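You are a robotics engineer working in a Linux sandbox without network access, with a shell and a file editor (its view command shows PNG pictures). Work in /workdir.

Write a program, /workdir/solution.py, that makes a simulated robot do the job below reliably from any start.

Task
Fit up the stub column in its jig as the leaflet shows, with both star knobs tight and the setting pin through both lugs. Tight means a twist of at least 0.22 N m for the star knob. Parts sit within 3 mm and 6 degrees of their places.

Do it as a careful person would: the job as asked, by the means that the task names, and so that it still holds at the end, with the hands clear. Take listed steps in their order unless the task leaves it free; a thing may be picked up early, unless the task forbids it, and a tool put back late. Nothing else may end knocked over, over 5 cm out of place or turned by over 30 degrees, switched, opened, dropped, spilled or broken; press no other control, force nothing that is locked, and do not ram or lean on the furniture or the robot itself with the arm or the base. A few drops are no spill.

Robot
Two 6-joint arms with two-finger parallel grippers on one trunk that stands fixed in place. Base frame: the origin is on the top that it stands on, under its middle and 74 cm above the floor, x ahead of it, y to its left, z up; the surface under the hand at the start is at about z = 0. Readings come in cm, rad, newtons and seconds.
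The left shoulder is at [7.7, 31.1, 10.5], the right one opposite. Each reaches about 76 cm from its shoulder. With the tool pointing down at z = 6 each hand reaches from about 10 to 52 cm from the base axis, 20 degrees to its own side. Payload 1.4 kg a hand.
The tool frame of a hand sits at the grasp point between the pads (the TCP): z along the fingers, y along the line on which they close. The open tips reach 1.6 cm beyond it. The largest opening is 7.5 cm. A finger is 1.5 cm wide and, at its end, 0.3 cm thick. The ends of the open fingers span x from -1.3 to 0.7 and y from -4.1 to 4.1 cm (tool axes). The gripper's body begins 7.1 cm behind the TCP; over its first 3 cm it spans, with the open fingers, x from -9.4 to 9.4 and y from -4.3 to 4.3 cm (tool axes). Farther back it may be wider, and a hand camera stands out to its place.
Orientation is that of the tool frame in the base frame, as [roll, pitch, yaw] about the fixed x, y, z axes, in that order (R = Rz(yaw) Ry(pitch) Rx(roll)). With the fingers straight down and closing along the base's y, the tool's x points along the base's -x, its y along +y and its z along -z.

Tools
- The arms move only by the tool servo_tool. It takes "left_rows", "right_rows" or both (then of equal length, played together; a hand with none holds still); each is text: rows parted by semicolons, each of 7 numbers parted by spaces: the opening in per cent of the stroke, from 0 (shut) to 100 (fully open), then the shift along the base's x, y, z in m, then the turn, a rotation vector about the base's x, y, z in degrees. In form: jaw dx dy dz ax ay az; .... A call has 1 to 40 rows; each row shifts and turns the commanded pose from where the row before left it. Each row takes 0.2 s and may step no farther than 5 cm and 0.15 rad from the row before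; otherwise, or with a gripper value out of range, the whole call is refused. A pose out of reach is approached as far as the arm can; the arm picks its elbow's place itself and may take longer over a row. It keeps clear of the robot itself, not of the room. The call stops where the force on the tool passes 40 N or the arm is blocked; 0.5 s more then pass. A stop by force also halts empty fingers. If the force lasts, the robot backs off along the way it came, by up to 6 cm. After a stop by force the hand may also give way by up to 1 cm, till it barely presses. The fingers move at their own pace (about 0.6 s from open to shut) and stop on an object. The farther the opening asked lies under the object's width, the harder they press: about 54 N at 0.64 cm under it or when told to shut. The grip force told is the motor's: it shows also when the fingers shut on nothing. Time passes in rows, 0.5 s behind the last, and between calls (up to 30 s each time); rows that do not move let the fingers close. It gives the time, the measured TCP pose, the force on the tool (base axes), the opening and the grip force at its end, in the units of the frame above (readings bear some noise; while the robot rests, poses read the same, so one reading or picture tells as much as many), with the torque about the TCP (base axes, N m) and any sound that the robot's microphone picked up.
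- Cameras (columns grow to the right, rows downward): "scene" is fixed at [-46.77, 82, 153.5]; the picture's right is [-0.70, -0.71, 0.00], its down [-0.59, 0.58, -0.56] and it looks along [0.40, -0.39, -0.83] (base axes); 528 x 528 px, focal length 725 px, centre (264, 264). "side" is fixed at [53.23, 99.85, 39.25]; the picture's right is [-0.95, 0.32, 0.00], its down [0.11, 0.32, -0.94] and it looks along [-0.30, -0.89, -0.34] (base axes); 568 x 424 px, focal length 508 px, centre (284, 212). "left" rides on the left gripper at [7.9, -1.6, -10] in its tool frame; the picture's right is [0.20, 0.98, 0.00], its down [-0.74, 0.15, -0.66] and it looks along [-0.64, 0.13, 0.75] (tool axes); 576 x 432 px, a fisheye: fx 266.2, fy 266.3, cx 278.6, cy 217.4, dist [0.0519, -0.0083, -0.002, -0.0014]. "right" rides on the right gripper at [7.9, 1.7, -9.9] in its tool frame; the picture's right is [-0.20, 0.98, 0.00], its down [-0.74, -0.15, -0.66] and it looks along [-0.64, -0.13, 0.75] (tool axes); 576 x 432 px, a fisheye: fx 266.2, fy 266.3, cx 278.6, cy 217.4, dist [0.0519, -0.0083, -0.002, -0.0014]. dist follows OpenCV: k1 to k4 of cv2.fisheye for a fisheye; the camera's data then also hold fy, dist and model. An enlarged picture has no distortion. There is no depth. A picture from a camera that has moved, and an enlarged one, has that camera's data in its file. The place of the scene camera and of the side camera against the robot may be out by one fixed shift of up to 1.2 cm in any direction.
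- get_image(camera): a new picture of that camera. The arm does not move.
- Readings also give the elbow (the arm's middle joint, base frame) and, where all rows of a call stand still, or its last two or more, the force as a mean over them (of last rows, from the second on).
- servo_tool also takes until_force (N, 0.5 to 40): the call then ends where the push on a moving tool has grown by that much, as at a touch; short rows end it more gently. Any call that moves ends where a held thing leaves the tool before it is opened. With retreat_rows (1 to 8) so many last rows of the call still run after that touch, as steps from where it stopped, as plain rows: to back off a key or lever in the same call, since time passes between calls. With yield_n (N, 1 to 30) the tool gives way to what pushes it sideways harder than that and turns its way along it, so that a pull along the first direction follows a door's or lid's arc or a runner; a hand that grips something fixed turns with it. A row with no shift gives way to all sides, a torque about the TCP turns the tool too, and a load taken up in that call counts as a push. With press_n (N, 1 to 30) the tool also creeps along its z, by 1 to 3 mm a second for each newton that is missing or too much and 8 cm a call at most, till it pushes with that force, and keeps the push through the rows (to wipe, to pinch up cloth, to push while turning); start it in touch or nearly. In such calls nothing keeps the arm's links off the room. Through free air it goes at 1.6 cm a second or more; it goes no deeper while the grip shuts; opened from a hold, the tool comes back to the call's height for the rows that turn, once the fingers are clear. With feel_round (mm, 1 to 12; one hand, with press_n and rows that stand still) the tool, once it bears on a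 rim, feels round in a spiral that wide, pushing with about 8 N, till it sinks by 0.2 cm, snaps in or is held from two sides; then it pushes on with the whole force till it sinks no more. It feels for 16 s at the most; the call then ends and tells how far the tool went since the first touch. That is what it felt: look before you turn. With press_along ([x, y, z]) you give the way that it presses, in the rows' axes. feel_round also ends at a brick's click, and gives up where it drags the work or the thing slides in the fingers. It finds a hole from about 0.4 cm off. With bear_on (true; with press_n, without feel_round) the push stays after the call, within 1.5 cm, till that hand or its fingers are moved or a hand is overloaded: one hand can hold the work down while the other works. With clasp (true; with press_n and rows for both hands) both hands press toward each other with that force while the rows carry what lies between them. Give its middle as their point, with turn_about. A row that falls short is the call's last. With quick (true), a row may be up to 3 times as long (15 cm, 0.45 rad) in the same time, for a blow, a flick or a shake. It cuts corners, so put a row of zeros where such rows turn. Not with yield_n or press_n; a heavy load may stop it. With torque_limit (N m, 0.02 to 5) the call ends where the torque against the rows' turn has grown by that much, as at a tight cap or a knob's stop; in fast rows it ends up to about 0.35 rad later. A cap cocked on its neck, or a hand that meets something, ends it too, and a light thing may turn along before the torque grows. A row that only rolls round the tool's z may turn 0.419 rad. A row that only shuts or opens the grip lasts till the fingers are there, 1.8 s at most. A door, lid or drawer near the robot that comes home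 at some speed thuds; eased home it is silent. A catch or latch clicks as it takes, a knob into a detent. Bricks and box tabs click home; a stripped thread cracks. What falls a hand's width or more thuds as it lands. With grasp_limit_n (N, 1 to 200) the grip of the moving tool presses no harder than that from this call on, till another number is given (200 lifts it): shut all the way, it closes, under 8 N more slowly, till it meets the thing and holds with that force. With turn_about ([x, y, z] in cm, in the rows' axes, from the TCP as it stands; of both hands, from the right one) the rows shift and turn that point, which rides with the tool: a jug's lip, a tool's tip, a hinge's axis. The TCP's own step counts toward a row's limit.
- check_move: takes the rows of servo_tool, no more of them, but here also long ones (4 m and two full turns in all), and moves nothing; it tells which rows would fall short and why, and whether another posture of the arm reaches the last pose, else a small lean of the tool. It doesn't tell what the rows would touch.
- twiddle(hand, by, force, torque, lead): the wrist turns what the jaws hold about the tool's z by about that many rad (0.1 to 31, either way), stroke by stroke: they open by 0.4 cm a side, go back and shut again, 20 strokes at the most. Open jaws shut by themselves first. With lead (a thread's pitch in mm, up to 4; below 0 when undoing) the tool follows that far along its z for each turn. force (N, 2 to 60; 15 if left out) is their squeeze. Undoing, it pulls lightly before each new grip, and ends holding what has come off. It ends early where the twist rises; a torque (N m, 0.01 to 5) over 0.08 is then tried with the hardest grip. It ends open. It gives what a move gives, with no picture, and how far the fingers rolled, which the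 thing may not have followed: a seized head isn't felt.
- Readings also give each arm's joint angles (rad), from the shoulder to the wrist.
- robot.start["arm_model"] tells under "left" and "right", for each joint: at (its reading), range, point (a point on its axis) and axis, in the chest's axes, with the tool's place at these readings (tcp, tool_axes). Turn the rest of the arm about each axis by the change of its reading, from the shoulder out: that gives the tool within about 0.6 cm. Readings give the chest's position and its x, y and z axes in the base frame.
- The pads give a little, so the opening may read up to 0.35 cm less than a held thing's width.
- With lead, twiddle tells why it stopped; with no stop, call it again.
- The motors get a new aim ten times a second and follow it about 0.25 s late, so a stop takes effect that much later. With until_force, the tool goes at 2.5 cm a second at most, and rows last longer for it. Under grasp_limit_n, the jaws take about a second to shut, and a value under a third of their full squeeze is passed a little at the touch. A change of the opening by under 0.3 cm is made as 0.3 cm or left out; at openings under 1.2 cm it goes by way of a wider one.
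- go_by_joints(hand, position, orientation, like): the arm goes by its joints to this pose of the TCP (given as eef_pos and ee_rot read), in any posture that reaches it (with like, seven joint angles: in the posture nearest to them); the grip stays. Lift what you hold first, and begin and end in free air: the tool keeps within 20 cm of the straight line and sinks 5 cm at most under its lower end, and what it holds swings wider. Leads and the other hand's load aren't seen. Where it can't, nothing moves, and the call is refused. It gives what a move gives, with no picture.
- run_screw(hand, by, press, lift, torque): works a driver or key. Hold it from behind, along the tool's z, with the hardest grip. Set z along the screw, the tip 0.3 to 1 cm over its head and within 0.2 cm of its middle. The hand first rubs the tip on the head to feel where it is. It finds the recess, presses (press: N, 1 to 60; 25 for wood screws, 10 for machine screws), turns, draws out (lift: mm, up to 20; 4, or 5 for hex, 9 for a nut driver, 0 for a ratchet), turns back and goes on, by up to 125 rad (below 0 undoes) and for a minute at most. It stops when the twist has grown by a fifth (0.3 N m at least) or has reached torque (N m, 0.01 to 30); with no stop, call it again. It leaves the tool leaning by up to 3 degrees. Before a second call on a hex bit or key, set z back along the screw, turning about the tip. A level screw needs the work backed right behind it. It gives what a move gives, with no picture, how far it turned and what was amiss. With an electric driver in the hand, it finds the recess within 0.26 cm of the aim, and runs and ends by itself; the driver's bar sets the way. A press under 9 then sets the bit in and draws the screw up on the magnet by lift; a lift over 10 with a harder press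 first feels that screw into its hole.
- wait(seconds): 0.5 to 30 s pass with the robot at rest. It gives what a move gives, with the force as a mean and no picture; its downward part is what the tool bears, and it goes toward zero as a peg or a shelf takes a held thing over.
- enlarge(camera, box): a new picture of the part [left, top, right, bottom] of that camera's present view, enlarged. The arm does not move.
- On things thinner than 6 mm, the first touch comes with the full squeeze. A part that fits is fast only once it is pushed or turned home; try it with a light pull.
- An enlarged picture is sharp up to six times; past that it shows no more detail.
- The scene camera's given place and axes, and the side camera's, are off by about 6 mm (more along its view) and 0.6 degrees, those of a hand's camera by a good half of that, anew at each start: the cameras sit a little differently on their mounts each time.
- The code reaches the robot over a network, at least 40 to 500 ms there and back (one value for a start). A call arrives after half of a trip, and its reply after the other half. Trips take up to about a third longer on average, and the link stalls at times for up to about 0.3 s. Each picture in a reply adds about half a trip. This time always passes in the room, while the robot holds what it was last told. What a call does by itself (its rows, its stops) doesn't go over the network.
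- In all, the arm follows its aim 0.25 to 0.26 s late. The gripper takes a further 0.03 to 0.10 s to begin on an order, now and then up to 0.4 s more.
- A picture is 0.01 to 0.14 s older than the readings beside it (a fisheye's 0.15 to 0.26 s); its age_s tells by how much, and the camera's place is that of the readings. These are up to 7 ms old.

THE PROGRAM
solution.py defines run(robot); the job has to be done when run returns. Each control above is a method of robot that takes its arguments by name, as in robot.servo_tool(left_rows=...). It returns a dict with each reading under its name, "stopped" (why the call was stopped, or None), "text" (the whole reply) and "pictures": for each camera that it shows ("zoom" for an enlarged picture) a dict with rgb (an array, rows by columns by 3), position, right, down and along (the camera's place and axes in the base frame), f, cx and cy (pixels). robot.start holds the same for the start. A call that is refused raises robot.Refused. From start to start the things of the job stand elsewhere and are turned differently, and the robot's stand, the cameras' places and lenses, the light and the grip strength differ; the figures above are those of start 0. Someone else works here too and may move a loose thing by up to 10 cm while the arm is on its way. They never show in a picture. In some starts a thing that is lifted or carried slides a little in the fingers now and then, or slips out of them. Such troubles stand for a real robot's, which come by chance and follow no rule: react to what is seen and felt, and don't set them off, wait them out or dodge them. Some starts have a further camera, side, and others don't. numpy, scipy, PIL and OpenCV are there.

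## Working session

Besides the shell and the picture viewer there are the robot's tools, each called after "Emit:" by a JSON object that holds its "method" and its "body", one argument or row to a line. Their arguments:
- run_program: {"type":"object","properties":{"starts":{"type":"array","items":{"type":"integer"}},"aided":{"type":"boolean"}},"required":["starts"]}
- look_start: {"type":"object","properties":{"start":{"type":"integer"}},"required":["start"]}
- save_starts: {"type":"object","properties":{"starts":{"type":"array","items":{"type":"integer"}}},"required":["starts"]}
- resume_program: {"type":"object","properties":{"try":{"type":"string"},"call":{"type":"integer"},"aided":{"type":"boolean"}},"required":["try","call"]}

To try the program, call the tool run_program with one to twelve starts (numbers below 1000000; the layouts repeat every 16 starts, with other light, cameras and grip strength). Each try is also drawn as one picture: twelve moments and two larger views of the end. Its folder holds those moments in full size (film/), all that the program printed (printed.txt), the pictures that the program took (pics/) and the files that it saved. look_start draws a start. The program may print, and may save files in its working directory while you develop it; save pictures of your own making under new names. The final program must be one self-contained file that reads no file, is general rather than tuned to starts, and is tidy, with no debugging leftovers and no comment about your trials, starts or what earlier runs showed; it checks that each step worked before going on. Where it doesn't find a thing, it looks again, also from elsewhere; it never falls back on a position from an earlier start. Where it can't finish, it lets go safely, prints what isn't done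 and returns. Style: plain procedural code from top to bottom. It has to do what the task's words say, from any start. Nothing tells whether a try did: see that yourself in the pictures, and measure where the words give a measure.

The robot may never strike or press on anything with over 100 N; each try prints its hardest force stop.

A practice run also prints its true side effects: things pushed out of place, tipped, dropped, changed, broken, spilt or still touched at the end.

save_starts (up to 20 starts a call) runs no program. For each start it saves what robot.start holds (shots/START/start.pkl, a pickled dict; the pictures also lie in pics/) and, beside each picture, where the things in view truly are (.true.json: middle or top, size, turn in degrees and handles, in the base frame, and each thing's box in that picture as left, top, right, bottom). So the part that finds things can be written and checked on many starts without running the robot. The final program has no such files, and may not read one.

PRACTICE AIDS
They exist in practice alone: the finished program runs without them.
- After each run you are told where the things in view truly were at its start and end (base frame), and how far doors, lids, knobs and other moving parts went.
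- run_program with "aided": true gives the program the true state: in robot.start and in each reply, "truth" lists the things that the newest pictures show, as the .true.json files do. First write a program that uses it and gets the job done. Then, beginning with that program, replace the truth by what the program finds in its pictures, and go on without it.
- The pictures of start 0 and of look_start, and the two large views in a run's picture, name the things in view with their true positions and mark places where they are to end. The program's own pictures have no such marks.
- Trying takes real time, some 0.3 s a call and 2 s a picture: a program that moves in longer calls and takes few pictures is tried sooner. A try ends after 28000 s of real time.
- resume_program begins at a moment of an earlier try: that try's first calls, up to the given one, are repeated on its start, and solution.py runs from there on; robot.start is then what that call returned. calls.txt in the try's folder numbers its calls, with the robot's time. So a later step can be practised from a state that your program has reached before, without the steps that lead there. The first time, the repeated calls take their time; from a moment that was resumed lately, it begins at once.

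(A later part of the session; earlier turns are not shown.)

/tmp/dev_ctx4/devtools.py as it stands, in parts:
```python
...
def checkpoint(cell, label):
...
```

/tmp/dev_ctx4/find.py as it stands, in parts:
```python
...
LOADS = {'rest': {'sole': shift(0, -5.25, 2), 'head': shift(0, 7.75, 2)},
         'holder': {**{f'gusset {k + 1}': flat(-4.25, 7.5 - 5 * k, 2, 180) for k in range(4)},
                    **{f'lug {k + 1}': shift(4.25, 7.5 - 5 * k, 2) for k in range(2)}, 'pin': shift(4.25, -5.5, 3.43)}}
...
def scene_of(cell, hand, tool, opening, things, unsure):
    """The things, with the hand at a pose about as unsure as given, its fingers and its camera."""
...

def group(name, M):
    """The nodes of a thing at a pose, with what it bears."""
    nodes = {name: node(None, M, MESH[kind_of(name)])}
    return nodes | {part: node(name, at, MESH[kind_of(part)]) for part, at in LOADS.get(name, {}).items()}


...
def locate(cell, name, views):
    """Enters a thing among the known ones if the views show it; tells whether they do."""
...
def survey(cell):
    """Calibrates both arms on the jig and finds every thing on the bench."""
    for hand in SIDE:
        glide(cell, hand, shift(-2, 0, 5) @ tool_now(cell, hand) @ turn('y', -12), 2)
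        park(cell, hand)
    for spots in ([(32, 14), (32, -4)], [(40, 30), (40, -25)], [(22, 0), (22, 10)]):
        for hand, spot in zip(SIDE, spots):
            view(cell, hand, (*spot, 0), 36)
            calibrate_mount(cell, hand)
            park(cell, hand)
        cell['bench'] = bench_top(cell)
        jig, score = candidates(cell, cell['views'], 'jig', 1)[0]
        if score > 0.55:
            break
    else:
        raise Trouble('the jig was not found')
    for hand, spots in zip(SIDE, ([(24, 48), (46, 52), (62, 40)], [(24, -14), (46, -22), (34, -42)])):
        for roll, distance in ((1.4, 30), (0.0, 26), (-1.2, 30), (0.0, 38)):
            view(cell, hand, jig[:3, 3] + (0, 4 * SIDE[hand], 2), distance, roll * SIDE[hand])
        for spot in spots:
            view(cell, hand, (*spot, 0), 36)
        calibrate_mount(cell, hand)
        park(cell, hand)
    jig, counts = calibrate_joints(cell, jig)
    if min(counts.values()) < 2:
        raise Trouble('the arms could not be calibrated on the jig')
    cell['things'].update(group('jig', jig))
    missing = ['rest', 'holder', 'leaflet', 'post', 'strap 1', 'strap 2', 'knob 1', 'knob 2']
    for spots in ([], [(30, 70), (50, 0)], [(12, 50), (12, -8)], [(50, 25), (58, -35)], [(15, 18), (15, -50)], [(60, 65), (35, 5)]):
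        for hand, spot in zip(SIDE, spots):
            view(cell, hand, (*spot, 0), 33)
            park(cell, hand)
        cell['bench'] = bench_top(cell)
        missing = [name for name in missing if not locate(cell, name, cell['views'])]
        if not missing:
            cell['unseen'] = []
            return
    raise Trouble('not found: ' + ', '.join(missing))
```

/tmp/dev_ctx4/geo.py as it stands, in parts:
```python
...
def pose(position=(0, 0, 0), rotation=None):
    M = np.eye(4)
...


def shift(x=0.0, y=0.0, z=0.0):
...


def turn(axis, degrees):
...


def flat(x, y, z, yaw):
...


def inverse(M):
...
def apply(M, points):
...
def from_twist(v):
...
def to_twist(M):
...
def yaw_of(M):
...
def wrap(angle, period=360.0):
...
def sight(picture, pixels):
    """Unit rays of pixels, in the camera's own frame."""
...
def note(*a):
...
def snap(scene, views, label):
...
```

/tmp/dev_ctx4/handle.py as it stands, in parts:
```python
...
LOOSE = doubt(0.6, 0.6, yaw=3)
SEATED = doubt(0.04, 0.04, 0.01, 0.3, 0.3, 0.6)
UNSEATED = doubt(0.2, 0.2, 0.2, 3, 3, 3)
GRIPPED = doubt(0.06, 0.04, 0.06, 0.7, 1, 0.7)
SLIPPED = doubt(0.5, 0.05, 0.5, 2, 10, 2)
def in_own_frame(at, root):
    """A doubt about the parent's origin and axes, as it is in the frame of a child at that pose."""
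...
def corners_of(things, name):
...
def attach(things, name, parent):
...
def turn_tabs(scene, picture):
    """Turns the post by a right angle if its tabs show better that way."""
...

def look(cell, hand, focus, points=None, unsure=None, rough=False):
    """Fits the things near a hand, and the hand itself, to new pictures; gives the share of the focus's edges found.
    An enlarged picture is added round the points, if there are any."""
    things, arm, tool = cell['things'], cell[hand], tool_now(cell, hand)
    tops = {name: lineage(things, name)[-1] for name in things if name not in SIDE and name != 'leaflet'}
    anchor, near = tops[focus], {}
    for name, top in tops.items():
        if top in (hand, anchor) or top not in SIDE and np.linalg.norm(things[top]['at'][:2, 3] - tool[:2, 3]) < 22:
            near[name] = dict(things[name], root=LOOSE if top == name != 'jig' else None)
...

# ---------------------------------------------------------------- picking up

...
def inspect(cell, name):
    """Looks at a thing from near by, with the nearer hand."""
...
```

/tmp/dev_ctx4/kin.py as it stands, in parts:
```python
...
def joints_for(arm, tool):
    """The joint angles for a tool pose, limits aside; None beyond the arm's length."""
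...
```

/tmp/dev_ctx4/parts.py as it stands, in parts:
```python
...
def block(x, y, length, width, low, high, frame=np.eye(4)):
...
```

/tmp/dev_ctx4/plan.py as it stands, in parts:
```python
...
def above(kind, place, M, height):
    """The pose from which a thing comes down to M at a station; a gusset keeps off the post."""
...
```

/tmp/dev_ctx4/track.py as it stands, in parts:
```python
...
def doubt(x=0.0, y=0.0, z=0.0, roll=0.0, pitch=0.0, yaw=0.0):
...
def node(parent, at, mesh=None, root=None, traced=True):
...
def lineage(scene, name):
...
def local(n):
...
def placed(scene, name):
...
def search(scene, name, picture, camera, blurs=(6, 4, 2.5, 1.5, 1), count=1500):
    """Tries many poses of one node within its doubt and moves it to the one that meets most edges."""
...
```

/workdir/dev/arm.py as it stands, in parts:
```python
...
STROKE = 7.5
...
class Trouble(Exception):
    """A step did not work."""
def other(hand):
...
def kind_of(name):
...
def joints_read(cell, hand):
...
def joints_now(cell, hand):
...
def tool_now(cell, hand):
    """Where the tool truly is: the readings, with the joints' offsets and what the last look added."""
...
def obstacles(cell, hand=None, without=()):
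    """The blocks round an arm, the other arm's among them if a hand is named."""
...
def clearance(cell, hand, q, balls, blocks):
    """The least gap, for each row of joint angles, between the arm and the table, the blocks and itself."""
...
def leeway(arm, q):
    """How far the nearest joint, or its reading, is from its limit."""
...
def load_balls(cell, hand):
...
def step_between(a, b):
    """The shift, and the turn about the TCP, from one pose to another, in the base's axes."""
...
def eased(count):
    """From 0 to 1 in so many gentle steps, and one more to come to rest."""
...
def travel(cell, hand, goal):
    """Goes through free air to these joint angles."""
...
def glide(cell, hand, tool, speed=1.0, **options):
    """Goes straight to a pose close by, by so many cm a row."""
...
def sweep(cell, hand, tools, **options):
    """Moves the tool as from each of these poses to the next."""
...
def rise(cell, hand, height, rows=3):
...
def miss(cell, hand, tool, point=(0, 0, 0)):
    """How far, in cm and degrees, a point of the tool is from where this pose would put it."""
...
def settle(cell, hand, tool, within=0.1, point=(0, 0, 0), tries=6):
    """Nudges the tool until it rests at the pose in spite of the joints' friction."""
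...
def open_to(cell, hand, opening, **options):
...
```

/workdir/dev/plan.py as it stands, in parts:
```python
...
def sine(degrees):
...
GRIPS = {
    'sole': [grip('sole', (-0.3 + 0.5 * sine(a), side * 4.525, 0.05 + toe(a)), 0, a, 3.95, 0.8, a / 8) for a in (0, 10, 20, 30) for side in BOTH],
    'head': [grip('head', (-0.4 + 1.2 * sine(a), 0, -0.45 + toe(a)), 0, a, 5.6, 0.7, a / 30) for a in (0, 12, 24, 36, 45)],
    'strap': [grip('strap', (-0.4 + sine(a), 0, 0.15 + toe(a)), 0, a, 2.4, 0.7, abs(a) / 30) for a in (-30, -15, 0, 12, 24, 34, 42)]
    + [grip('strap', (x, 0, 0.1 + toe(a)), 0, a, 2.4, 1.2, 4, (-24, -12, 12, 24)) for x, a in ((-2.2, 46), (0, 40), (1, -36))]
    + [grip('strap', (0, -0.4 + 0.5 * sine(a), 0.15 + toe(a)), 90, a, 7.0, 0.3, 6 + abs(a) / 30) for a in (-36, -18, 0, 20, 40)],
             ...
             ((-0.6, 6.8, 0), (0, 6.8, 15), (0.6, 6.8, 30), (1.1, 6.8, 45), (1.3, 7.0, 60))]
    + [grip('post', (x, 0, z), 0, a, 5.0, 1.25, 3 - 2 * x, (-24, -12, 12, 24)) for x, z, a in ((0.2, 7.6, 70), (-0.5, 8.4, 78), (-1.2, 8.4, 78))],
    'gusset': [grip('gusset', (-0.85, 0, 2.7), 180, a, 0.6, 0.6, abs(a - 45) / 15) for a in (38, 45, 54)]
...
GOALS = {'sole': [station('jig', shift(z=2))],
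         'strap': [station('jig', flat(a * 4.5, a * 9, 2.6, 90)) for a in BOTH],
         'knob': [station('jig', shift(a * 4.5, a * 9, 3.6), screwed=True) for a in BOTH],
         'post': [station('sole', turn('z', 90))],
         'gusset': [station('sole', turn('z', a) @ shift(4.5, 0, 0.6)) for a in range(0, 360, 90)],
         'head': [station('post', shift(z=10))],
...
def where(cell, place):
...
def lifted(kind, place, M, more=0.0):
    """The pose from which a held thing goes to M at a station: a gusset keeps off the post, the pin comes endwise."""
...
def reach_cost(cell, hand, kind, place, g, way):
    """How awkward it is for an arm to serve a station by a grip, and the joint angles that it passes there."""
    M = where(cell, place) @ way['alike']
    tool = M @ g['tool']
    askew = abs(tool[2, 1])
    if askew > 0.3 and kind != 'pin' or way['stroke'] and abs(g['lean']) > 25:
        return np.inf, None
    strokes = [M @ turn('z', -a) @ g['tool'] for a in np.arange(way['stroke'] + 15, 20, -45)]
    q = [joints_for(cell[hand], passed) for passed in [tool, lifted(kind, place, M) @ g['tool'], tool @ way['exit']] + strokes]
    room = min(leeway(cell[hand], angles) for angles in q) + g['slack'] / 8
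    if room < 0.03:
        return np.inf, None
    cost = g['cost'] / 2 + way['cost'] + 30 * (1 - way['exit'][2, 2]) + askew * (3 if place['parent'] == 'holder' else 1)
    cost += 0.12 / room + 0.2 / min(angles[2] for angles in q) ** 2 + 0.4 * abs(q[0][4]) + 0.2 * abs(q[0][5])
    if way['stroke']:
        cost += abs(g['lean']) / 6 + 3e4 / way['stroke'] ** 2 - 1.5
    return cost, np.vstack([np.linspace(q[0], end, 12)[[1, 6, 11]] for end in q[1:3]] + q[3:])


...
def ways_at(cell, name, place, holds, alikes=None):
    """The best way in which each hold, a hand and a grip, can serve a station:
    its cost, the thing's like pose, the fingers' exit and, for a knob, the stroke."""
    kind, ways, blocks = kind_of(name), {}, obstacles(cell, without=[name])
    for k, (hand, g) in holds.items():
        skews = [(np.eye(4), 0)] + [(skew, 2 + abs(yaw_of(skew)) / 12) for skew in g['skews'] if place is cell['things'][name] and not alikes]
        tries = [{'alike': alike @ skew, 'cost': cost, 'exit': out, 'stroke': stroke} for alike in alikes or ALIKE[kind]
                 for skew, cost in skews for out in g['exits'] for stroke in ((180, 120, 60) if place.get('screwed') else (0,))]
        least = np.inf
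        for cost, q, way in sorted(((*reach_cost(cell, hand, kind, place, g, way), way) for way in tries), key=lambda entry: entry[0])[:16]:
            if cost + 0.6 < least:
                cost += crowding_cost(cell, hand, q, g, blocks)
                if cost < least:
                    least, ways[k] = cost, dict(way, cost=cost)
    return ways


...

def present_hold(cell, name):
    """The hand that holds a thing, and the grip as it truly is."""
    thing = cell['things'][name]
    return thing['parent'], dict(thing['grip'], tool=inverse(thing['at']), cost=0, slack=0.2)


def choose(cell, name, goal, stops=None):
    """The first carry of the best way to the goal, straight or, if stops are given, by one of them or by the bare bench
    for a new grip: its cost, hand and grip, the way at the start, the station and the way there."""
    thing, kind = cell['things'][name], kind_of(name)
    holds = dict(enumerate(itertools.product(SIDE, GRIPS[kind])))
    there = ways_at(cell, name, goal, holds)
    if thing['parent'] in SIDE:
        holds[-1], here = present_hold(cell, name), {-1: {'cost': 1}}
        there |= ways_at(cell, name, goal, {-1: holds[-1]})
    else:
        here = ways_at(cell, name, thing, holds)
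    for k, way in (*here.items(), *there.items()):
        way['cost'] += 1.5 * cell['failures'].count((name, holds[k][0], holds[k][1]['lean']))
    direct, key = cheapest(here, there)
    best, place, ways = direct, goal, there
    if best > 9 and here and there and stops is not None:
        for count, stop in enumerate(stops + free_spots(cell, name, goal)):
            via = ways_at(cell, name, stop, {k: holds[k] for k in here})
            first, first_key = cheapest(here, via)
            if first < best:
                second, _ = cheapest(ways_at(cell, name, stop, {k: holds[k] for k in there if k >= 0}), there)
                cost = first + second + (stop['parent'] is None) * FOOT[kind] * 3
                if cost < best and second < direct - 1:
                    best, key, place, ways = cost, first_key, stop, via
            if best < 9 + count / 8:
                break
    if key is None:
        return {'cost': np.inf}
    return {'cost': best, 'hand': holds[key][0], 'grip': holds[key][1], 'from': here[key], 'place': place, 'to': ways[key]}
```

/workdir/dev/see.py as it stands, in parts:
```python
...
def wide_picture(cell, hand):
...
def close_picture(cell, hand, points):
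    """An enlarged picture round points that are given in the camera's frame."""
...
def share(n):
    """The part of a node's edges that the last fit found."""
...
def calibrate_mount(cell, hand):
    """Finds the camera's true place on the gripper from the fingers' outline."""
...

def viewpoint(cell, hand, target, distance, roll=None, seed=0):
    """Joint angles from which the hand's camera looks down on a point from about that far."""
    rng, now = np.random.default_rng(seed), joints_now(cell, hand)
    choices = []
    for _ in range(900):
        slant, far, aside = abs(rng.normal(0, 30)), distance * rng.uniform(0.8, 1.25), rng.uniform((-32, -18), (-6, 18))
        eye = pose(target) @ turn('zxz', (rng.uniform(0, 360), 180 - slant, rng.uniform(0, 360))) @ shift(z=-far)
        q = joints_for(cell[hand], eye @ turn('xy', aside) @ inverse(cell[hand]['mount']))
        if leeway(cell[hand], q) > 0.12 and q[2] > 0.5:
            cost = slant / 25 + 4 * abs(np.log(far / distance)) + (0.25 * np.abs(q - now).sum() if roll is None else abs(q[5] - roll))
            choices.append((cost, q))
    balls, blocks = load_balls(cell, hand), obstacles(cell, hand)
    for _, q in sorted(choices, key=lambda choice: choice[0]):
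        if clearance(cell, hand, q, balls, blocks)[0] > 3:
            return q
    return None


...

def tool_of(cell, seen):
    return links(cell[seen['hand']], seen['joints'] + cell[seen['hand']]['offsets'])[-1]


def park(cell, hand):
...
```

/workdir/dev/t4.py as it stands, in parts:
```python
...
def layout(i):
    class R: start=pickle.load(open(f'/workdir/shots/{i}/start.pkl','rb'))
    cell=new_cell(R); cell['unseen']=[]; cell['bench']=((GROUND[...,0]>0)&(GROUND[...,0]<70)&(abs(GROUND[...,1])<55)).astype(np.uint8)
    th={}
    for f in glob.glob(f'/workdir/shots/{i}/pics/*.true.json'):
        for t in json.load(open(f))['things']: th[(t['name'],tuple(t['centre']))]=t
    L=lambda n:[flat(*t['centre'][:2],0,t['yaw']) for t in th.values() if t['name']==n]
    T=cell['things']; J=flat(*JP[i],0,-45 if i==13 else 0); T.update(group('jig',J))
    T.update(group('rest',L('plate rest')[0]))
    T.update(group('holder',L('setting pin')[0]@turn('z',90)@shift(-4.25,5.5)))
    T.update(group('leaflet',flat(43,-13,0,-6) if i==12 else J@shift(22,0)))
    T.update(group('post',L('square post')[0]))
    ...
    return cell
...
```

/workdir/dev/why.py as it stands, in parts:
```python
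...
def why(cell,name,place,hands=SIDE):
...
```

```bash
cd /workdir/dev; python - <<'E'
s=open('plan.py').read()
s=s.replace("(-0.5, 8.4, 78), (-1.2, 8.4, 78))]","(-0.5, 9.1, 78), (-1.2, 9.2, 76))]")
open('plan.py','w').write(s)

s=open('see.py').read()
a=s.index("def viewpoint"); b=s.index("def tool_of")
s=s[:a]+'''def viewpoint(cell, hand, target, distance, roll=None, sides=None):
    """The cost and the joint angles of a pose from which the hand's camera sees a point from about that far,
    from above or from one of these sides."""
    rng, now = np.random.default_rng(len(cell['views'])), joints_now(cell, hand)
    choices = []
    for _ in range(1200):
        slant = abs(rng.normal(0, 30)) if sides is None else rng.uniform(0, 70)
        far, aside = distance * rng.uniform(0.8, 1.25), rng.uniform((-32, -18), (-6, 18))
        eye = pose(target) @ turn('zxz', (rng.uniform(0, 360), 180 - slant, rng.uniform(0, 360))) @ shift(z=-far)
        q = joints_for(cell[hand], eye @ turn('xy', aside) @ inverse(cell[hand]['mount']))
        if leeway(cell[hand], q) > 0.12 and q[2] > 0.5:
            cost = slant / 25 if sides is None else 4 * np.arccos((-sides @ eye[:3, 2]).max())
            cost += 4 * abs(np.log(far / distance)) + (0.25 * np.abs(q - now).sum() if roll is None else abs(q[5] - roll))
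            choices.append((cost, q))
    balls, blocks = load_balls(cell, hand), obstacles(cell)
    for cost, q in sorted(choices, key=lambda choice: choice[0]):
        if clearance(cell, hand, q, balls, blocks)[0] > 3:
            return cost, q
    return np.inf, None


def view(cell, target, distance, hands=SIDE, roll=None, sides=None):
    """Has the handier arm look at a point and keeps the picture; tells which hand that is, if any could."""
    _, q, hand = min(((*viewpoint(cell, hand, target, distance, roll, sides), hand) for hand in hands), key=lambda choice: choice[0])
    if q is None:
        return None
    park(cell, other(hand))
    travel(cell, hand, q)
    cell['views'].append({'hand': hand, 'joints': joints_read(cell, hand), 'opening': cell['now'][hand + '_grip_width'],
                          'picture': wide_picture(cell, hand)})
    return hand


'''+s[b:]
open('see.py','w').write(s)

s=open('find.py').read()
s=s.replace("""            view(cell, hand, (*spot, 0), 36)
            calibrate_mount(cell, hand)
            park(cell, hand)
""","""            view(cell, (*spot, 0), 36, [hand])
            calibrate_mount(cell, hand)
""")
s=s.replace("view(cell, hand, jig[:3, 3] + (0, 4 * SIDE[hand], 2), distance, roll * SIDE[hand])","view(cell, jig[:3, 3] + (0, 4 * SIDE[hand], 2), distance, [hand], roll * SIDE[hand])")
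s=s.replace("""            view(cell, hand, (*spot, 0), 36)
        calibrate_mount(cell, hand)
        park(cell, hand)
""","""            view(cell, (*spot, 0), 36, [hand])
        calibrate_mount(cell, hand)
""")
s=s.replace("""            view(cell, hand, (*spot, 0), 33)
            park(cell, hand)
""","""            view(cell, (*spot, 0), 33, [hand])
""")
s=s.replace('''def group(name, M):
    """The nodes of a thing at a pose, with what it bears."""
    nodes = {name: node(None, M, MESH[kind_of(name)])}
    return nodes | {part: node(name, at, MESH[kind_of(part)]) for part, at in LOADS.get(name, {}).items()}
''','''def group(cell, name, M):
    """The nodes of a thing at a pose, with what it still bears."""
    nodes = {name: node(None, M, MESH[kind_of(name)])}
    return nodes | {part: node(name, at, MESH[kind_of(part)]) for part, at in LOADS.get(name, {}).items() if part not in cell['things']}
''').replace("group(name,","group(cell, name,").replace("group('jig'","group(cell, 'jig'").replace("def group(cell, cell, name","def group(cell, name")
open('find.py','w').write(s)
s=open('t4.py').read()
s=s.replace("group(","group(cell,")
open('t4.py','w').write(s)

s=open('handle.py').read()
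a=s.index("def look("); b=s.index("# ---------------------------------------------------------------- picking up")
s=s[:a]+'''def second_try(scene, views, name, root, judged):
    """Searches afresh for one node of a poor fit; gives the scene that shows the judged node better."""
    second = {key: dict(n) for key, n in scene.items()}
    second[name].update(root=root, u=np.zeros(6))
    search(second, name, *views[0])
    if len(views) > 1:
        fit(second, views[:1], (3, 2))
        second[name].update(at=local(second[name]), root=root / 3, u=np.zeros(6))
        search(second, name, *views[1], blurs=(12, 7, 4, 2), count=600)
        second[name].update(at=local(second[name]), root=root, u=np.zeros(6))
    fit(second, views, (6, 4, 2), 6)
    note('AGAIN', name, judged, share(scene[judged]), share(second[judged]))
    return second if share(second[judged]) > share(scene[judged]) + 0.03 else scene


def look(cell, hand, focus, points=None, unsure=None, rough=False):
    """Fits the hand, its load and what stands with the focus to new pictures; gives the share of the focus's edges
    that were found, or None where it is out of sight. An enlarged picture is added round the points, if there are any."""
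    things, arm, tool = cell['things'], cell[hand], tool_now(cell, hand)
    tops = {name: lineage(things, name)[-1] for name in things if name not in SIDE}
    anchor, near = tops[focus], {}
    for name, top in tops.items():
        if top in (hand, anchor):
            near[name] = dict(things[name], root=None)
        elif top not in SIDE and np.linalg.norm(things[top]['at'][:2, 3] - tool[:2, 3]) < 22:
            near[name] = dict(things[name], root=None, traced=False)
    held = [name for name in near if tops[name] == hand]
    scene = scene_of(cell, hand, tool, cell['now'][hand + '_grip_width'], near, doubt(0.3, 0.3, 0.3, 0.7, 0.7, 0.7))
    if anchor in (hand, 'jig'):
        lost, wide = hand, doubt(0.7, 0.7, 0.5, 1, 1, 1.5)
    else:
        lost, wide = anchor, doubt(1, 1, 0.25, yaw={'knob': 12, 'holder': 2, 'rest': 2}.get(kind_of(anchor), 5))
        scene[lost]['root'] = LOOSE
    views = [(wide_picture(cell, hand), 'camera')]
    if rough and anchor != hand:
        scene[lost]['root'] = wide
        search(scene, lost, *views[0], count=1000)
    fit(scene, views, (7, 4))
    for name in near:
        if near[name]['traced'] and tops[name] != name:
            scene[name]['root'] = in_own_frame(near[name]['at'], GRIPPED) if name in held else (unsure or {}).get(name, SEATED)
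    fit(scene, views, (3, 2))
    if points is not None:
        points = apply(placed(scene, focus) @ inverse(placed(things, focus)), points)
        views.append((close_picture(cell, hand, apply(inverse(placed(scene, 'camera')), points)), 'camera'))
        fit(scene, views, (9, 5, 3, 2), 6)
        if focus == anchor == 'post':
            turn_tabs(scene, views[1][0])
    if anchor != hand and scene[focus]['expected'] > 40 and share(scene[focus]) < 0.5:
        scene = second_try(scene, views, lost, wide, focus)
    for name in held:
        if scene[name]['expected'] > 40 and share(scene[name]) < 0.55:
            scene = second_try(scene, views, name, in_own_frame(near[name]['at'], SLIPPED), name)
    note('look', snap(scene, views, focus), focus, ' '.join(f"{n[:3]}{n[-1]}={share(scene[n]):.2f}/{scene[n]['expected']:.0f}" for n in near if n in (focus, anchor, *held)),
         'hand', np.array(step_between(tool, placed(scene, hand))) * (1, 1, 1, 57.3, 57.3, 57.3))
    found = [name for name in near if share(scene[name]) > 0.38]
    if any(tops[name] == anchor != hand for name in found):
        arm['drift'] = np.eye(4)
        arm['drift'] = from_twist(step_between(tool_now(cell, hand), placed(scene, hand)))
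        things[hand]['at'] = placed(scene, hand)
        found.append(anchor)
    for name in dict.fromkeys(found):
        if name == focus or name in held:
            note('   moved', name, to_twist(inverse(things[name]['at']) @ local(scene[name])) * (1, 1, 1, 57.3, 57.3, 57.3))
        things[name]['at'] = local(scene[name])
    if things[lost]['parent'] is None and lost != hand:
        things[lost]['at'][2, 3] = near[lost]['at'][2, 3] if False else things[lost]['at'][2, 3]
    return share(scene[focus]) if scene[focus]['expected'] > 25 else None


'''+s[b:]
s=s.replace("""    if things[lost]['parent'] is None and lost != hand:
        things[lost]['at'][2, 3] = near[lost]['at'][2, 3] if False else things[lost]['at'][2, 3]
""","")
open('handle.py','w').write(s)
E
grep -n "group(" find.py
```

```text
144:def group(cell, name, M):
154:        scene = scene_of(cell, seen['hand'], tool_of(cell, seen), seen['opening'], group(cell, name, M), doubt(0.2, 0.2, 0.2, 0.3, 0.3, 0.3))
162:            nodes = [scene[part] for part in group(cell, name, M)]
176:        cell['things'].update(group(cell, name, max(found, key=lambda entry: entry[0])[1]))
204:    cell['things'].update(group(cell, 'jig', jig))
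```

```bash
cd /workdir/dev; python - <<'E'
s=open('plan.py').read()
s=s.replace("a * 9, 3.6), screwed=True)","a * 9, 3.6), strokes=(120,))").replace("for stroke in ((180, 120, 60) if place.get('screwed') else (0,))]","for stroke in place.get('strokes', (0,))]")
s=s.replace("cost += abs(g['lean']) / 6 + 3e4","cost += abs(g['lean']) / 8 + 3e4")
s=s.replace('''    holds = dict(enumerate(itertools.product(SIDE, GRIPS[kind])))
    there = ways_at''','''    holds = holds_of(GRIPS[kind])
    there = ways_at''').replace('''def present_hold''','''def holds_of(grips):
    return dict(enumerate(itertools.product(SIDE, grips)))


def present_hold''')
open('plan.py','w').write(s)

s=open('handle.py').read()
s=s.replace("doubt(1, 1, 0.25, yaw=","doubt(1, 1, yaw=")
a=s.index("# ---------------------------------------------------------------- picking up")
s=s[:a]+'''def inspect(cell, name, unsure=None, sides=None):
    """Goes to look at a thing from near by; gives the share of its edges that were found."""
    hand = view(cell, corners_of(cell['things'], name).mean(0), 21, sides=sides)
    if hand is None:
        return 0.0
    look(cell, hand, lineage(cell['things'], name)[-1], rough=True)
    return look(cell, hand, name, corners_of(cell['things'], name), unsure or {name: UNSEATED}) or 0.0


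def seek(cell, name):
    """Finds a thing that may not be where it was: it, or the tray under it, may have been moved."""
    things = cell['things']
    if things[name]['parent'] not in SIDE and inspect(cell, name) > 0.45:
        return
    moved = things[name]['parent'] if things[name]['parent'] in LOADS else name
    x, y, _ = placed(things, moved)[:3, 3]
    for part in [part for part in things if moved in lineage(things, part)]:
        del things[part]
    cell['unseen'], first = [block(x, y, 30, 30, 0, 11)], len(cell['views'])
    for dx, dy in ((0, 0), (-10, 0), (5, 14), (5, -14), (14, 0), (-12, 18), (-12, -18)):
        if view(cell, (x + dx, y + dy, 0), 32) and locate(cell, moved, cell['views'][first:]):
            cell['unseen'] = []
            if moved == 'post':
                inspect(cell, 'post')
            return
    raise Trouble(f'the {name} was not found')


# ---------------------------------------------------------------- picking up

def hover(cell, hand, tools):
    """Goes through free air to the first of these poses that the arm takes with ease, or else to the last."""
    balls, blocks = load_balls(cell, hand), obstacles(cell, hand)
    choices = [joints_for(cell[hand], tool) for tool in tools]
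    easy = (q for q in choices if leeway(cell[hand], q) > 0.05 and clearance(cell, hand, q, balls, blocks)[0] > 0.9)
    travel(cell, hand, next(easy, choices[-1]))


def reach_for(cell, name, hand, g, way, unsure=None):
    """Brings the open fingers round a thing, by sight."""
    things = cell['things']

    def tool(out):
        return placed(things, name) @ way['alike'] @ g['tool'] @ out

    def seen(rough):
        found = look(cell, hand, name, corners_of(things, name), unsure, rough)
        if found is not None and found < 0.38:
            raise Trouble(f'the {name} is not where it was')

    park(cell, other(hand))
    cell[hand]['jaw'] = g['opening']
    hover(cell, hand, [shift(z=more) @ tool(way['exit']) for more in (2.5, 1.2, 0)])
    seen(True)
    if not ways_at(cell, name, things[name], {0: (hand, dict(g, slack=0.15))}, [way['alike']]):
        raise Trouble(f'the {name} cannot be taken that way')
    for out, within in ((way['exit'], 0.2), (np.eye(4), 0.12)):
        for tries in range(4):
            far, turned = miss(cell, hand, tool(out))
            note('  miss', far, turned)
            if far < within * (1 + tries / 2) and turned < 1.5 + tries / 2:
                break
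            if far > 0.8 or turned > 4:
                glide(cell, hand, tool(out))
            settle(cell, hand, tool(out), within)
            seen(False)
        else:
            if miss(cell, hand, tool(out))[0] > 0.5:
                raise Trouble(f'the {hand} hand does not get to the {name}')


def grasp(cell, name, hand, g, way):
    """Shuts the fingers on a thing and sees how it lies between them."""
    things = cell['things']
    width = open_to(cell, hand, 0)
    note('  shut', width)
    if abs(width - g['width']) > 0.3:
        raise Trouble(f'the {name} was not gripped')
    things[name].update(at=things[name]['at'] @ way['alike'], grip=g)
    look(cell, hand, name, corners_of(things, name), {name: doubt(0.05, 0.1, 0.02, 1, 0.5, 1.5)})
    attach(things, name, hand)


def pick(cell, name, plan):
    """Takes a thing by the planned grip and lifts it clear."""
    things, hand, g = cell['things'], plan['hand'], plan['grip']
    note('PICK', name, hand, 'lean', g['lean'], 'cost', plan['cost'], 't', cell['now']['time'])
    place = dict(things[name])
    reach_for(cell, name, hand, g, plan['from'])
    grasp(cell, name, hand, g, plan['from'])
    clear = lifted(kind_of(name), place, placed(things, name), 0.5) @ inverse(things[name]['at'])
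    if name != 'pin' or place['parent'] != 'head':
        rise(cell, hand, 1.2, 5)
    glide(cell, hand, clear, 0.7)
    settle(cell, hand, clear, 0.5, tries=2)
    found = look(cell, hand, name, corners_of(things, name))
    if not still_held(cell, name) or found is not None and found < 0.38:
        raise Trouble(f'the {name} was not lifted')


def still_held(cell, name):
    thing = cell['things'][name]
    return thing['parent'] in SIDE and abs(cell['now'][thing['parent'] + '_grip_width'] - thing['grip']['width']) < 0.35


# ---------------------------------------------------------------- setting down
# For each kind: how far over its place it first meets something, how it is tilted to go in, and what is looked at.

MEETS = {'sole': 1.7, 'strap': 2.0, 'knob': 1.05, 'post': 0.6, 'gusset': 0.56, 'head': 0.6, 'lug': 0.56}
TILTS = {'post': (0.0, 2.5, 2.5, 1.5, 1.5), 'gusset': (-0.56, 0.9, 0.3, 4, 3), 'head': (0.0, 2.5, 1.0, 3, 2), 'lug': (-0.56, 1.1, 0.3, 4, 3)}
SIGHT = {'sole': (5.5, 5.5, 2.5), 'strap': (3.5, 1.5, 3), 'knob': (2.2, 2.2, 3.5), 'post': (5, 5, 3), 'gusset': (3, 2.5, 4),
         'head': (4.7, 2.8, 1.5), 'lug': (3, 2.5, 4), 'pin': (5, 2.5, 2)}


def goal_of(cell, plan):
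    return where(cell, plan['place']) @ plan['to']['alike']


def off_goal(cell, name, plan):
    """The twist from the planned pose to the held thing."""
    return to_twist(inverse(goal_of(cell, plan)) @ placed(cell['things'], name))


def holding_at(cell, name, plan, M):
    """The tool pose that holds the thing at M from its planned pose."""
    return goal_of(cell, plan) @ M @ inverse(cell['things'][name]['at'])


def look_at_place(cell, name, plan, rough=False):
    """Looks at the held thing and at the place that it goes to."""
    if not still_held(cell, name):
        raise Trouble(f'the {name} slipped out')
    x, y, z = SIGHT[kind_of(name)]
    points = apply(goal_of(cell, plan), list(itertools.product((-x, x), (-y, y), (-0.5, z))))
    base = plan['place']['parent']
    for afresh in (rough, True):
        found = look(cell, plan['hand'], base or name, None if rough and base else points, rough=afresh)
        if found is None or found > 0.3:
            return
    raise Trouble(f'the {base or name} was not seen')


def carry(cell, name, plan):
    """Takes the held thing through free air to just short of its place."""
    M, back = goal_of(cell, plan), inverse(cell['things'][name]['at'])
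    hover(cell, plan['hand'], [lifted(kind_of(name), plan['place'], M, more) @ back for more in (2, 1, 0)])
    look_at_place(cell, name, plan, rough=True)
    ways = ways_at(cell, name, plan['place'], {0: present_hold(cell, name)}, [plan['to']['alike']])
    if not ways:
        raise Trouble(f'the {name} has shifted too far in the fingers')
    plan['to'] = ways[0]


def line_up(cell, name, plan, M, within, point=(0, 0, 0)):
    """Brings the held thing, by sight, to M from its planned pose."""
    hand, things = plan['hand'], cell['things']
    if miss(cell, hand, holding_at(cell, name, plan, M))[0] > 0.8:
        glide(cell, hand, holding_at(cell, name, plan, M), 0.7)
    for _ in range(4):
        settle(cell, hand, holding_at(cell, name, plan, M), 0.7 * within, apply(things[name]['at'], point))
        look_at_place(cell, name, plan)
        far, turned = miss(cell, hand, holding_at(cell, name, plan, M), apply(things[name]['at'], point))
        note('  lined', far, turned, off_goal(cell, name, plan) * (1, 1, 1, 57.3, 57.3, 57.3))
        if far < within and turned < 0.9:
            return


def tilted(key, level):
    return shift(*key[:3]) @ shift(z=level) @ turn('xy', key[3:]) @ shift(z=-level)


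def lead(cell, name, plan, keys, level=0.0):
    """Leads the held thing through poses, each x, y, z, roll and pitch about a point at that level."""
    keys = np.array(keys, float)
    path = np.vstack([np.linspace(a, b, 4 + int(2 * np.abs(b - a)[:3].max()), endpoint=False) for a, b in zip(keys, keys[1:])] + [keys[-1]])
    return sweep(cell, plan['hand'], [holding_at(cell, name, plan, tilted(key, level)) for key in path])


def seat(cell, name, plan, attempt):
    """One try at setting the held thing into its place. A close fit goes in tilted: its lowest corner is set
    inside the hole and drawn into the hole's corner, and the thing is righted as it sinks."""
    kind, hand = kind_of(name), plan['hand']
    meets = MEETS[kind]
    if kind in TILTS:
        level, length, width, roll, pitch = TILTS[kind]
        a, b = 1 if kind == 'gusset' else (-1) ** (attempt // 2), (-1) ** attempt
        x, y, dip = -0.1 * a, -0.13 * b, length * sine(pitch) + width * sine(roll)
        keys = [(x, y, meets + dip + 0.25, -roll * b, pitch * a), (x, y, meets + dip - 0.3, -roll * b, pitch * a),
                (0.45 * a, 0.5 * b, meets + dip - 0.5, -roll * b, pitch * a), (0.05 * a, 0.05 * b, -0.3, 0, 0)]
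    else:
        level, keys = 0.0, [(0, 0, meets + 0.3, 0, 0), (0, 0, -0.3, 0, 0)]
    line_up(cell, name, plan, tilted(keys[0], level), 0.12, (0, 0, level))
    lead(cell, name, plan, keys, level)
    note('  seat', attempt, off_goal(cell, name, plan) * (1, 1, 1, 57.3, 57.3, 57.3), cell['now'][hand + '_wrist_force'])
    depth = 0.3
    if off_goal(cell, name, plan)[2] > 0.15:
        depth = 0.7
        stir = [(0.35 * a, 0.35 * b, -0.6, b, -a) for a, b in ((1, 0), (0, 1), (-1, 0), (0, -1))]
        lead(cell, name, plan, [(0, 0, -0.3, 0, 0)] + stir + [(0, 0, -0.7, 0, 0)], level)
    look_at_place(cell, name, plan)
    height = off_goal(cell, name, plan)[2]
    note('  seat seen', off_goal(cell, name, plan) * (1, 1, 1, 57.3, 57.3, 57.3))
    rise(cell, hand, depth - 0.15 if height < 0.22 else depth + meets + 0.5)
    return height < 0.22


def stand(cell, name, plan):
    """Lowers the held thing till the bench stops it."""
    hand = plan['hand']
    line_up(cell, name, plan, shift(z=0.9), 0.25)
    top = tool_now(cell, hand)[2, 3]
    for depth in np.arange(0.6, 3, 0.3):
        rise(cell, hand, -0.3 if depth > 0.7 else -0.6)
        lag = depth - top + tool_now(cell, hand)[2, 3]
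        note('  stand', depth, lag, off_goal(cell, name, plan) * (1, 1, 1, 57.3, 57.3, 57.3))
        if lag > 0.45 and depth - lag > 0.3:
            rise(cell, hand, 0.2)
            return
    raise Trouble(f'the {name} did not meet the bench')


def let_go(cell, name, plan, raised=0.0):
    """Opens the fingers, draws them away and makes sure that the thing is seen in its place."""
    things, hand, place = cell['things'], plan['hand'], plan['place']
    at = place['at'] @ plan['to']['alike'] @ shift(z=raised)
    away = placed(things, place['parent']) @ at @ inverse(things[name]['at']) @ plan['to']['exit']
    open_to(cell, hand, plan['grip']['opening'])
    things[name].update(parent=place['parent'], at=at)
    glide(cell, hand, away, 0.7)
    found = look(cell, hand, name, corners_of(things, name), {name: UNSEATED}, rough=not place['parent'])
    if found is None or found < 0.45:
        found = inspect(cell, name, sides=sides_of(things, name))
    off = to_twist(inverse(at) @ things[name]['at'])
    note('IN PLACE', name, found, off * (1, 1, 1, 57.3, 57.3, 57.3))
    slack = 2.5 if 'strokes' in place or name == 'pin' else 1
    if found < 0.4 or place['parent'] and (np.linalg.norm(off[:3]) > 0.25 * slack or np.linalg.norm(off[3:]) > 0.08 * slack):
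        raise Trouble(f'the {name} is not in its place')


def sides_of(things, name):
    """The directions from which a thing's two broad sides are seen, well from above."""
    return np.array([(0, a * 0.7, 0.7) for a in BOTH]) @ turn('z', yaw_of(placed(things, name)))[:3, :3].T


# ---------------------------------------------------------------- the knobs

ON_STUD = doubt(0.03, 0.03, 0.15, 0.3, 0.3, 6)


def twist(cell, hand, axis, degrees, **options):
    """Turns the tool clockwise, as seen from above, about an upright axis through this point."""
    tool, about = tool_now(cell, hand), pose(axis)
    return sweep(cell, hand, [about @ turn('z', -a) @ inverse(about) @ tool for a in degrees * eased(int(abs(degrees) / 5) + 3)], **options)


def start_thread(cell, name, plan):
    """Sets the knob on its stud and turns it under a light push until a pull no longer lifts it."""
    hand, axis, stroke = plan['hand'], goal_of(cell, plan)[:3, 3], plan['to']['stroke']
    for _ in range(6):
        line_up(cell, name, plan, shift(z=MEETS['knob'] + 0.3), 0.1)
        rise(cell, hand, -1.1)
        twist(cell, hand, axis, stroke)
        low = tool_now(cell, hand)[2, 3]
        rise(cell, hand, 1.5)
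        note('  thread', off_goal(cell, name, plan), tool_now(cell, hand)[2, 3] - low)
        if tool_now(cell, hand)[2, 3] - low < 0.35:
            rise(cell, hand, -0.8)
            plan['to']['alike'] = plan['to']['alike'] @ turn('z', -stroke)
            return
        rise(cell, hand, 0.8)
        twist(cell, hand, axis, -stroke)
    raise Trouble(f'the {name} did not take its thread')


def tighten(cell, hand, axis):
    """Turns on by small steps until the twist is about twice the one asked; tells whether it got there."""
    for _ in range(8):
        twist(cell, hand, axis, 3)
        note('  torque', cell['now'][hand + '_moment'][2], yaw_of(tool_now(cell, hand)))
        if cell['now'][hand + '_moment'][2] > 0.52:
            twist(cell, hand, axis, -1.5)
            return True
    return False


def run_down(cell, name, goal, hand, g, way):
    """Runs a knob down its stud stroke by stroke and tightens it."""
    things, start = cell['things'], where(cell, goal) @ way['alike']
    axis, g = start[:3, 3], dict(g, opening=STROKE)

    def new_grip():
        """Takes the knob's first pair of hollows after the stroke's start; gives how far after it they lie."""
        knob = placed(things, name)
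        late = (yaw_of(start) - yaw_of(knob) + 12) % 60 - 12
        things[name].update(parent='jig', at=inverse(placed(things, 'jig')) @ flat(*axis[:2], knob[2, 3], yaw_of(start) - late))
        return max(late, 0)

    late = new_grip()
    reach_for(cell, name, hand, g, dict(way, alike=np.eye(4)), {name: ON_STUD})
    for _ in range(50):
        height = placed(things, name)[2, 3] - axis[2]
        width = open_to(cell, hand, 0)
        attach(things, name, hand)
        stopped = twist(cell, hand, axis, way['stroke'] - late, torque_limit=0.3)
        note('  stroke', way['stroke'] - late, height, width, cell['now'][hand + '_moment'], stopped)
        tight = stopped and height < 0.3 and tighten(cell, hand, axis)
        away, yaw = tool_now(cell, hand) @ way['exit'], yaw_of(placed(things, name))
        late = new_grip()
        open_to(cell, hand, STROKE)
        if tight:
            glide(cell, hand, away)
            return
        twist(cell, hand, axis, wrap(yaw - yaw_of(placed(things, name)) + 90) - 90)
        settle(cell, hand, placed(things, name) @ g['tool'], 0.3)
        if (look(cell, hand, name, unsure={name: ON_STUD}, rough=True) or 0) < 0.35:
            raise Trouble(f'the {name} is not seen on its stud')
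        settle(cell, hand, placed(things, name) @ g['tool'], 0.15)
    raise Trouble(f'the {name} does not come tight')


def screw_down(cell, name, goal):
    """Tightens a knob that sits on its thread, with the hand that does it best."""
    holds = holds_of(GRIPS['knob'])
    ways = ways_at(cell, name, dict(goal, strokes=(180, 120, 60)), holds)
    for k in 2 * sorted(ways, key=lambda k: ways[k]['cost'])[:2]:
        note('SCREW', name, holds[k][0], holds[k][1]['lean'], ways[k]['stroke'], ways[k]['cost'])
        try:
            run_down(cell, name, goal, *holds[k], ways[k])
            return
        except Trouble as trouble:
            note('TROUBLE', trouble)
            back_off(cell, holds[k][0], STROKE)
            attach(cell['things'], name, 'jig')
    raise Trouble(f'the {name} is not tight')


# ---------------------------------------------------------------- the pin

def thread_pin(cell, name, plan):
    """Leads the pin through both lugs, with a look after each step."""
    hand = plan['hand']
    line_up(cell, name, plan, shift(-6.9), 0.1, (4, 0, 0))
    for reach in (-5.6, -4.4, -3.3, -2.3, -1.2, 0.2):
        glide(cell, hand, holding_at(cell, name, plan, shift(reach)), 0.4)
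        settle(cell, hand, holding_at(cell, name, plan, shift(reach)), 0.08, tries=2)
        look_at_place(cell, name, plan)
        note('  pin', reach, off_goal(cell, name, plan) * (1, 1, 1, 57.3, 57.3, 57.3))
    line_up(cell, name, plan, np.eye(4), 0.1)


def true_up(cell):
    things = cell['things']
    unsure = {'lug 1': doubt(0.04, 0.04, 0.03, 6, 0.5, 1), 'lug 2': doubt(0.04, 0.04, 0.03, 6, 0.5, 1), 'pin': doubt(0.4, 0.05, 0.05, 0, 1, 1)}
    found = inspect(cell, 'pin', unsure, sides_of(things, 'pin'))
    note('TRUE', found, *[(n, things[n]['at'][:3, 3], np.degrees(things[n]['at'][1, 2])) for n in unsure])


# ---------------------------------------------------------------- the job

def back_off(cell, hand, opening):
    """Opens a hand and draws it up and back."""
    open_to(cell, hand, opening)
    glide(cell, hand, shift(z=2.5) @ tool_now(cell, hand) @ shift(z=-2.5))


def recover(cell, name, plan):
    """Gets clear after a mishap, and finds the thing again unless it is still in the fingers."""
    hand, place = plan['hand'], plan['place']
    if not still_held(cell, name):
        back_off(cell, hand, plan['grip']['opening'])
        seek(cell, name)
    elif np.linalg.norm(off_goal(cell, name, plan)[:3]) < 8:
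        glide(cell, hand, lifted(kind_of(name), place, goal_of(cell, plan), 0.5) @ inverse(cell['things'][name]['at']), 0.7)


def bring(cell, name, goal, stops):
    """Gets a thing to its goal from wherever it is, and begins afresh after a mishap."""
    for _ in range(12):
        plan = choose(cell, name, goal, stops)
        if plan['cost'] == np.inf:
            raise Trouble(f'no hand can bring the {name} to its place')
        place = plan['place']
        try:
            if not still_held(cell, name):
                pick(cell, name, plan)
            carry(cell, name, plan)
            cell['plan'] = plan, name
            checkpoint(cell, 'carried ' + name)
            if place['parent'] is None:
                stand(cell, name, plan)
            elif 'strokes' in place:
                start_thread(cell, name, plan)
            elif name == 'pin':
                thread_pin(cell, name, plan)
            elif not any(seat(cell, name, plan, attempt) for attempt in range(8)):
                raise Trouble(f'the {name} did not go into its place')
            let_go(cell, name, plan, 0.95 * ('strokes' in place))
            note('DONE', name, 't', cell['now']['time'])
            if place is goal:
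                return
        except Trouble as trouble:
            note('TROUBLE', trouble, cell['now']['stopped'], cell['now']['text'][-300:] if cell['now']['stopped'] else '')
            cell['plan'] = plan, name
            checkpoint(cell, f"trouble {len(cell['failures'])}")
            cell['failures'].append((name, plan['hand'], plan['grip']['lean']))
            recover(cell, name, plan)
    raise Trouble(f'the {name} could not be brought to its place')


def fit_up(cell):
    """Does the leaflet's steps in their order; among like parts, the hardest place comes first."""
    for kind, goals in GOALS.items():
        goals = [goal for k, goal in enumerate(goals) if (kind, k) not in cell['done'].values()]
        while goals:
            names = [name for name in cell['things'] if kind_of(name) == kind and name not in cell['done']]
            if kind == 'post':
                seek(cell, 'post')
            costs = [{name: choose(cell, name, goal)['cost'] for name in names} for goal in goals]
            k = int(np.argmax([min(cost.values()) for cost in costs]))
            goal, costs = goals.pop(k), costs[k]
            stops = goals if kind == 'gusset' else []
            if min(costs.values()) > 9:
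                costs = {name: choose(cell, name, goal, stops)['cost'] for name in names}
            name = min(costs, key=costs.get)
            bring(cell, name, goal, stops)
            if kind == 'knob':
                screw_down(cell, name, goal)
            cell['done'][name] = kind, [g is goal for g in GOALS[kind]].index(True)
            checkpoint(cell, name)
    true_up(cell)
    for hand in SIDE:
        park(cell, hand)
'''
open('handle.py','w').write(s)
E
python -m pyflakes handle.py 2>/dev/null | grep -v "may be undefined\|unable to detect"; python -c "import handle"
```

```text
(no output)
```

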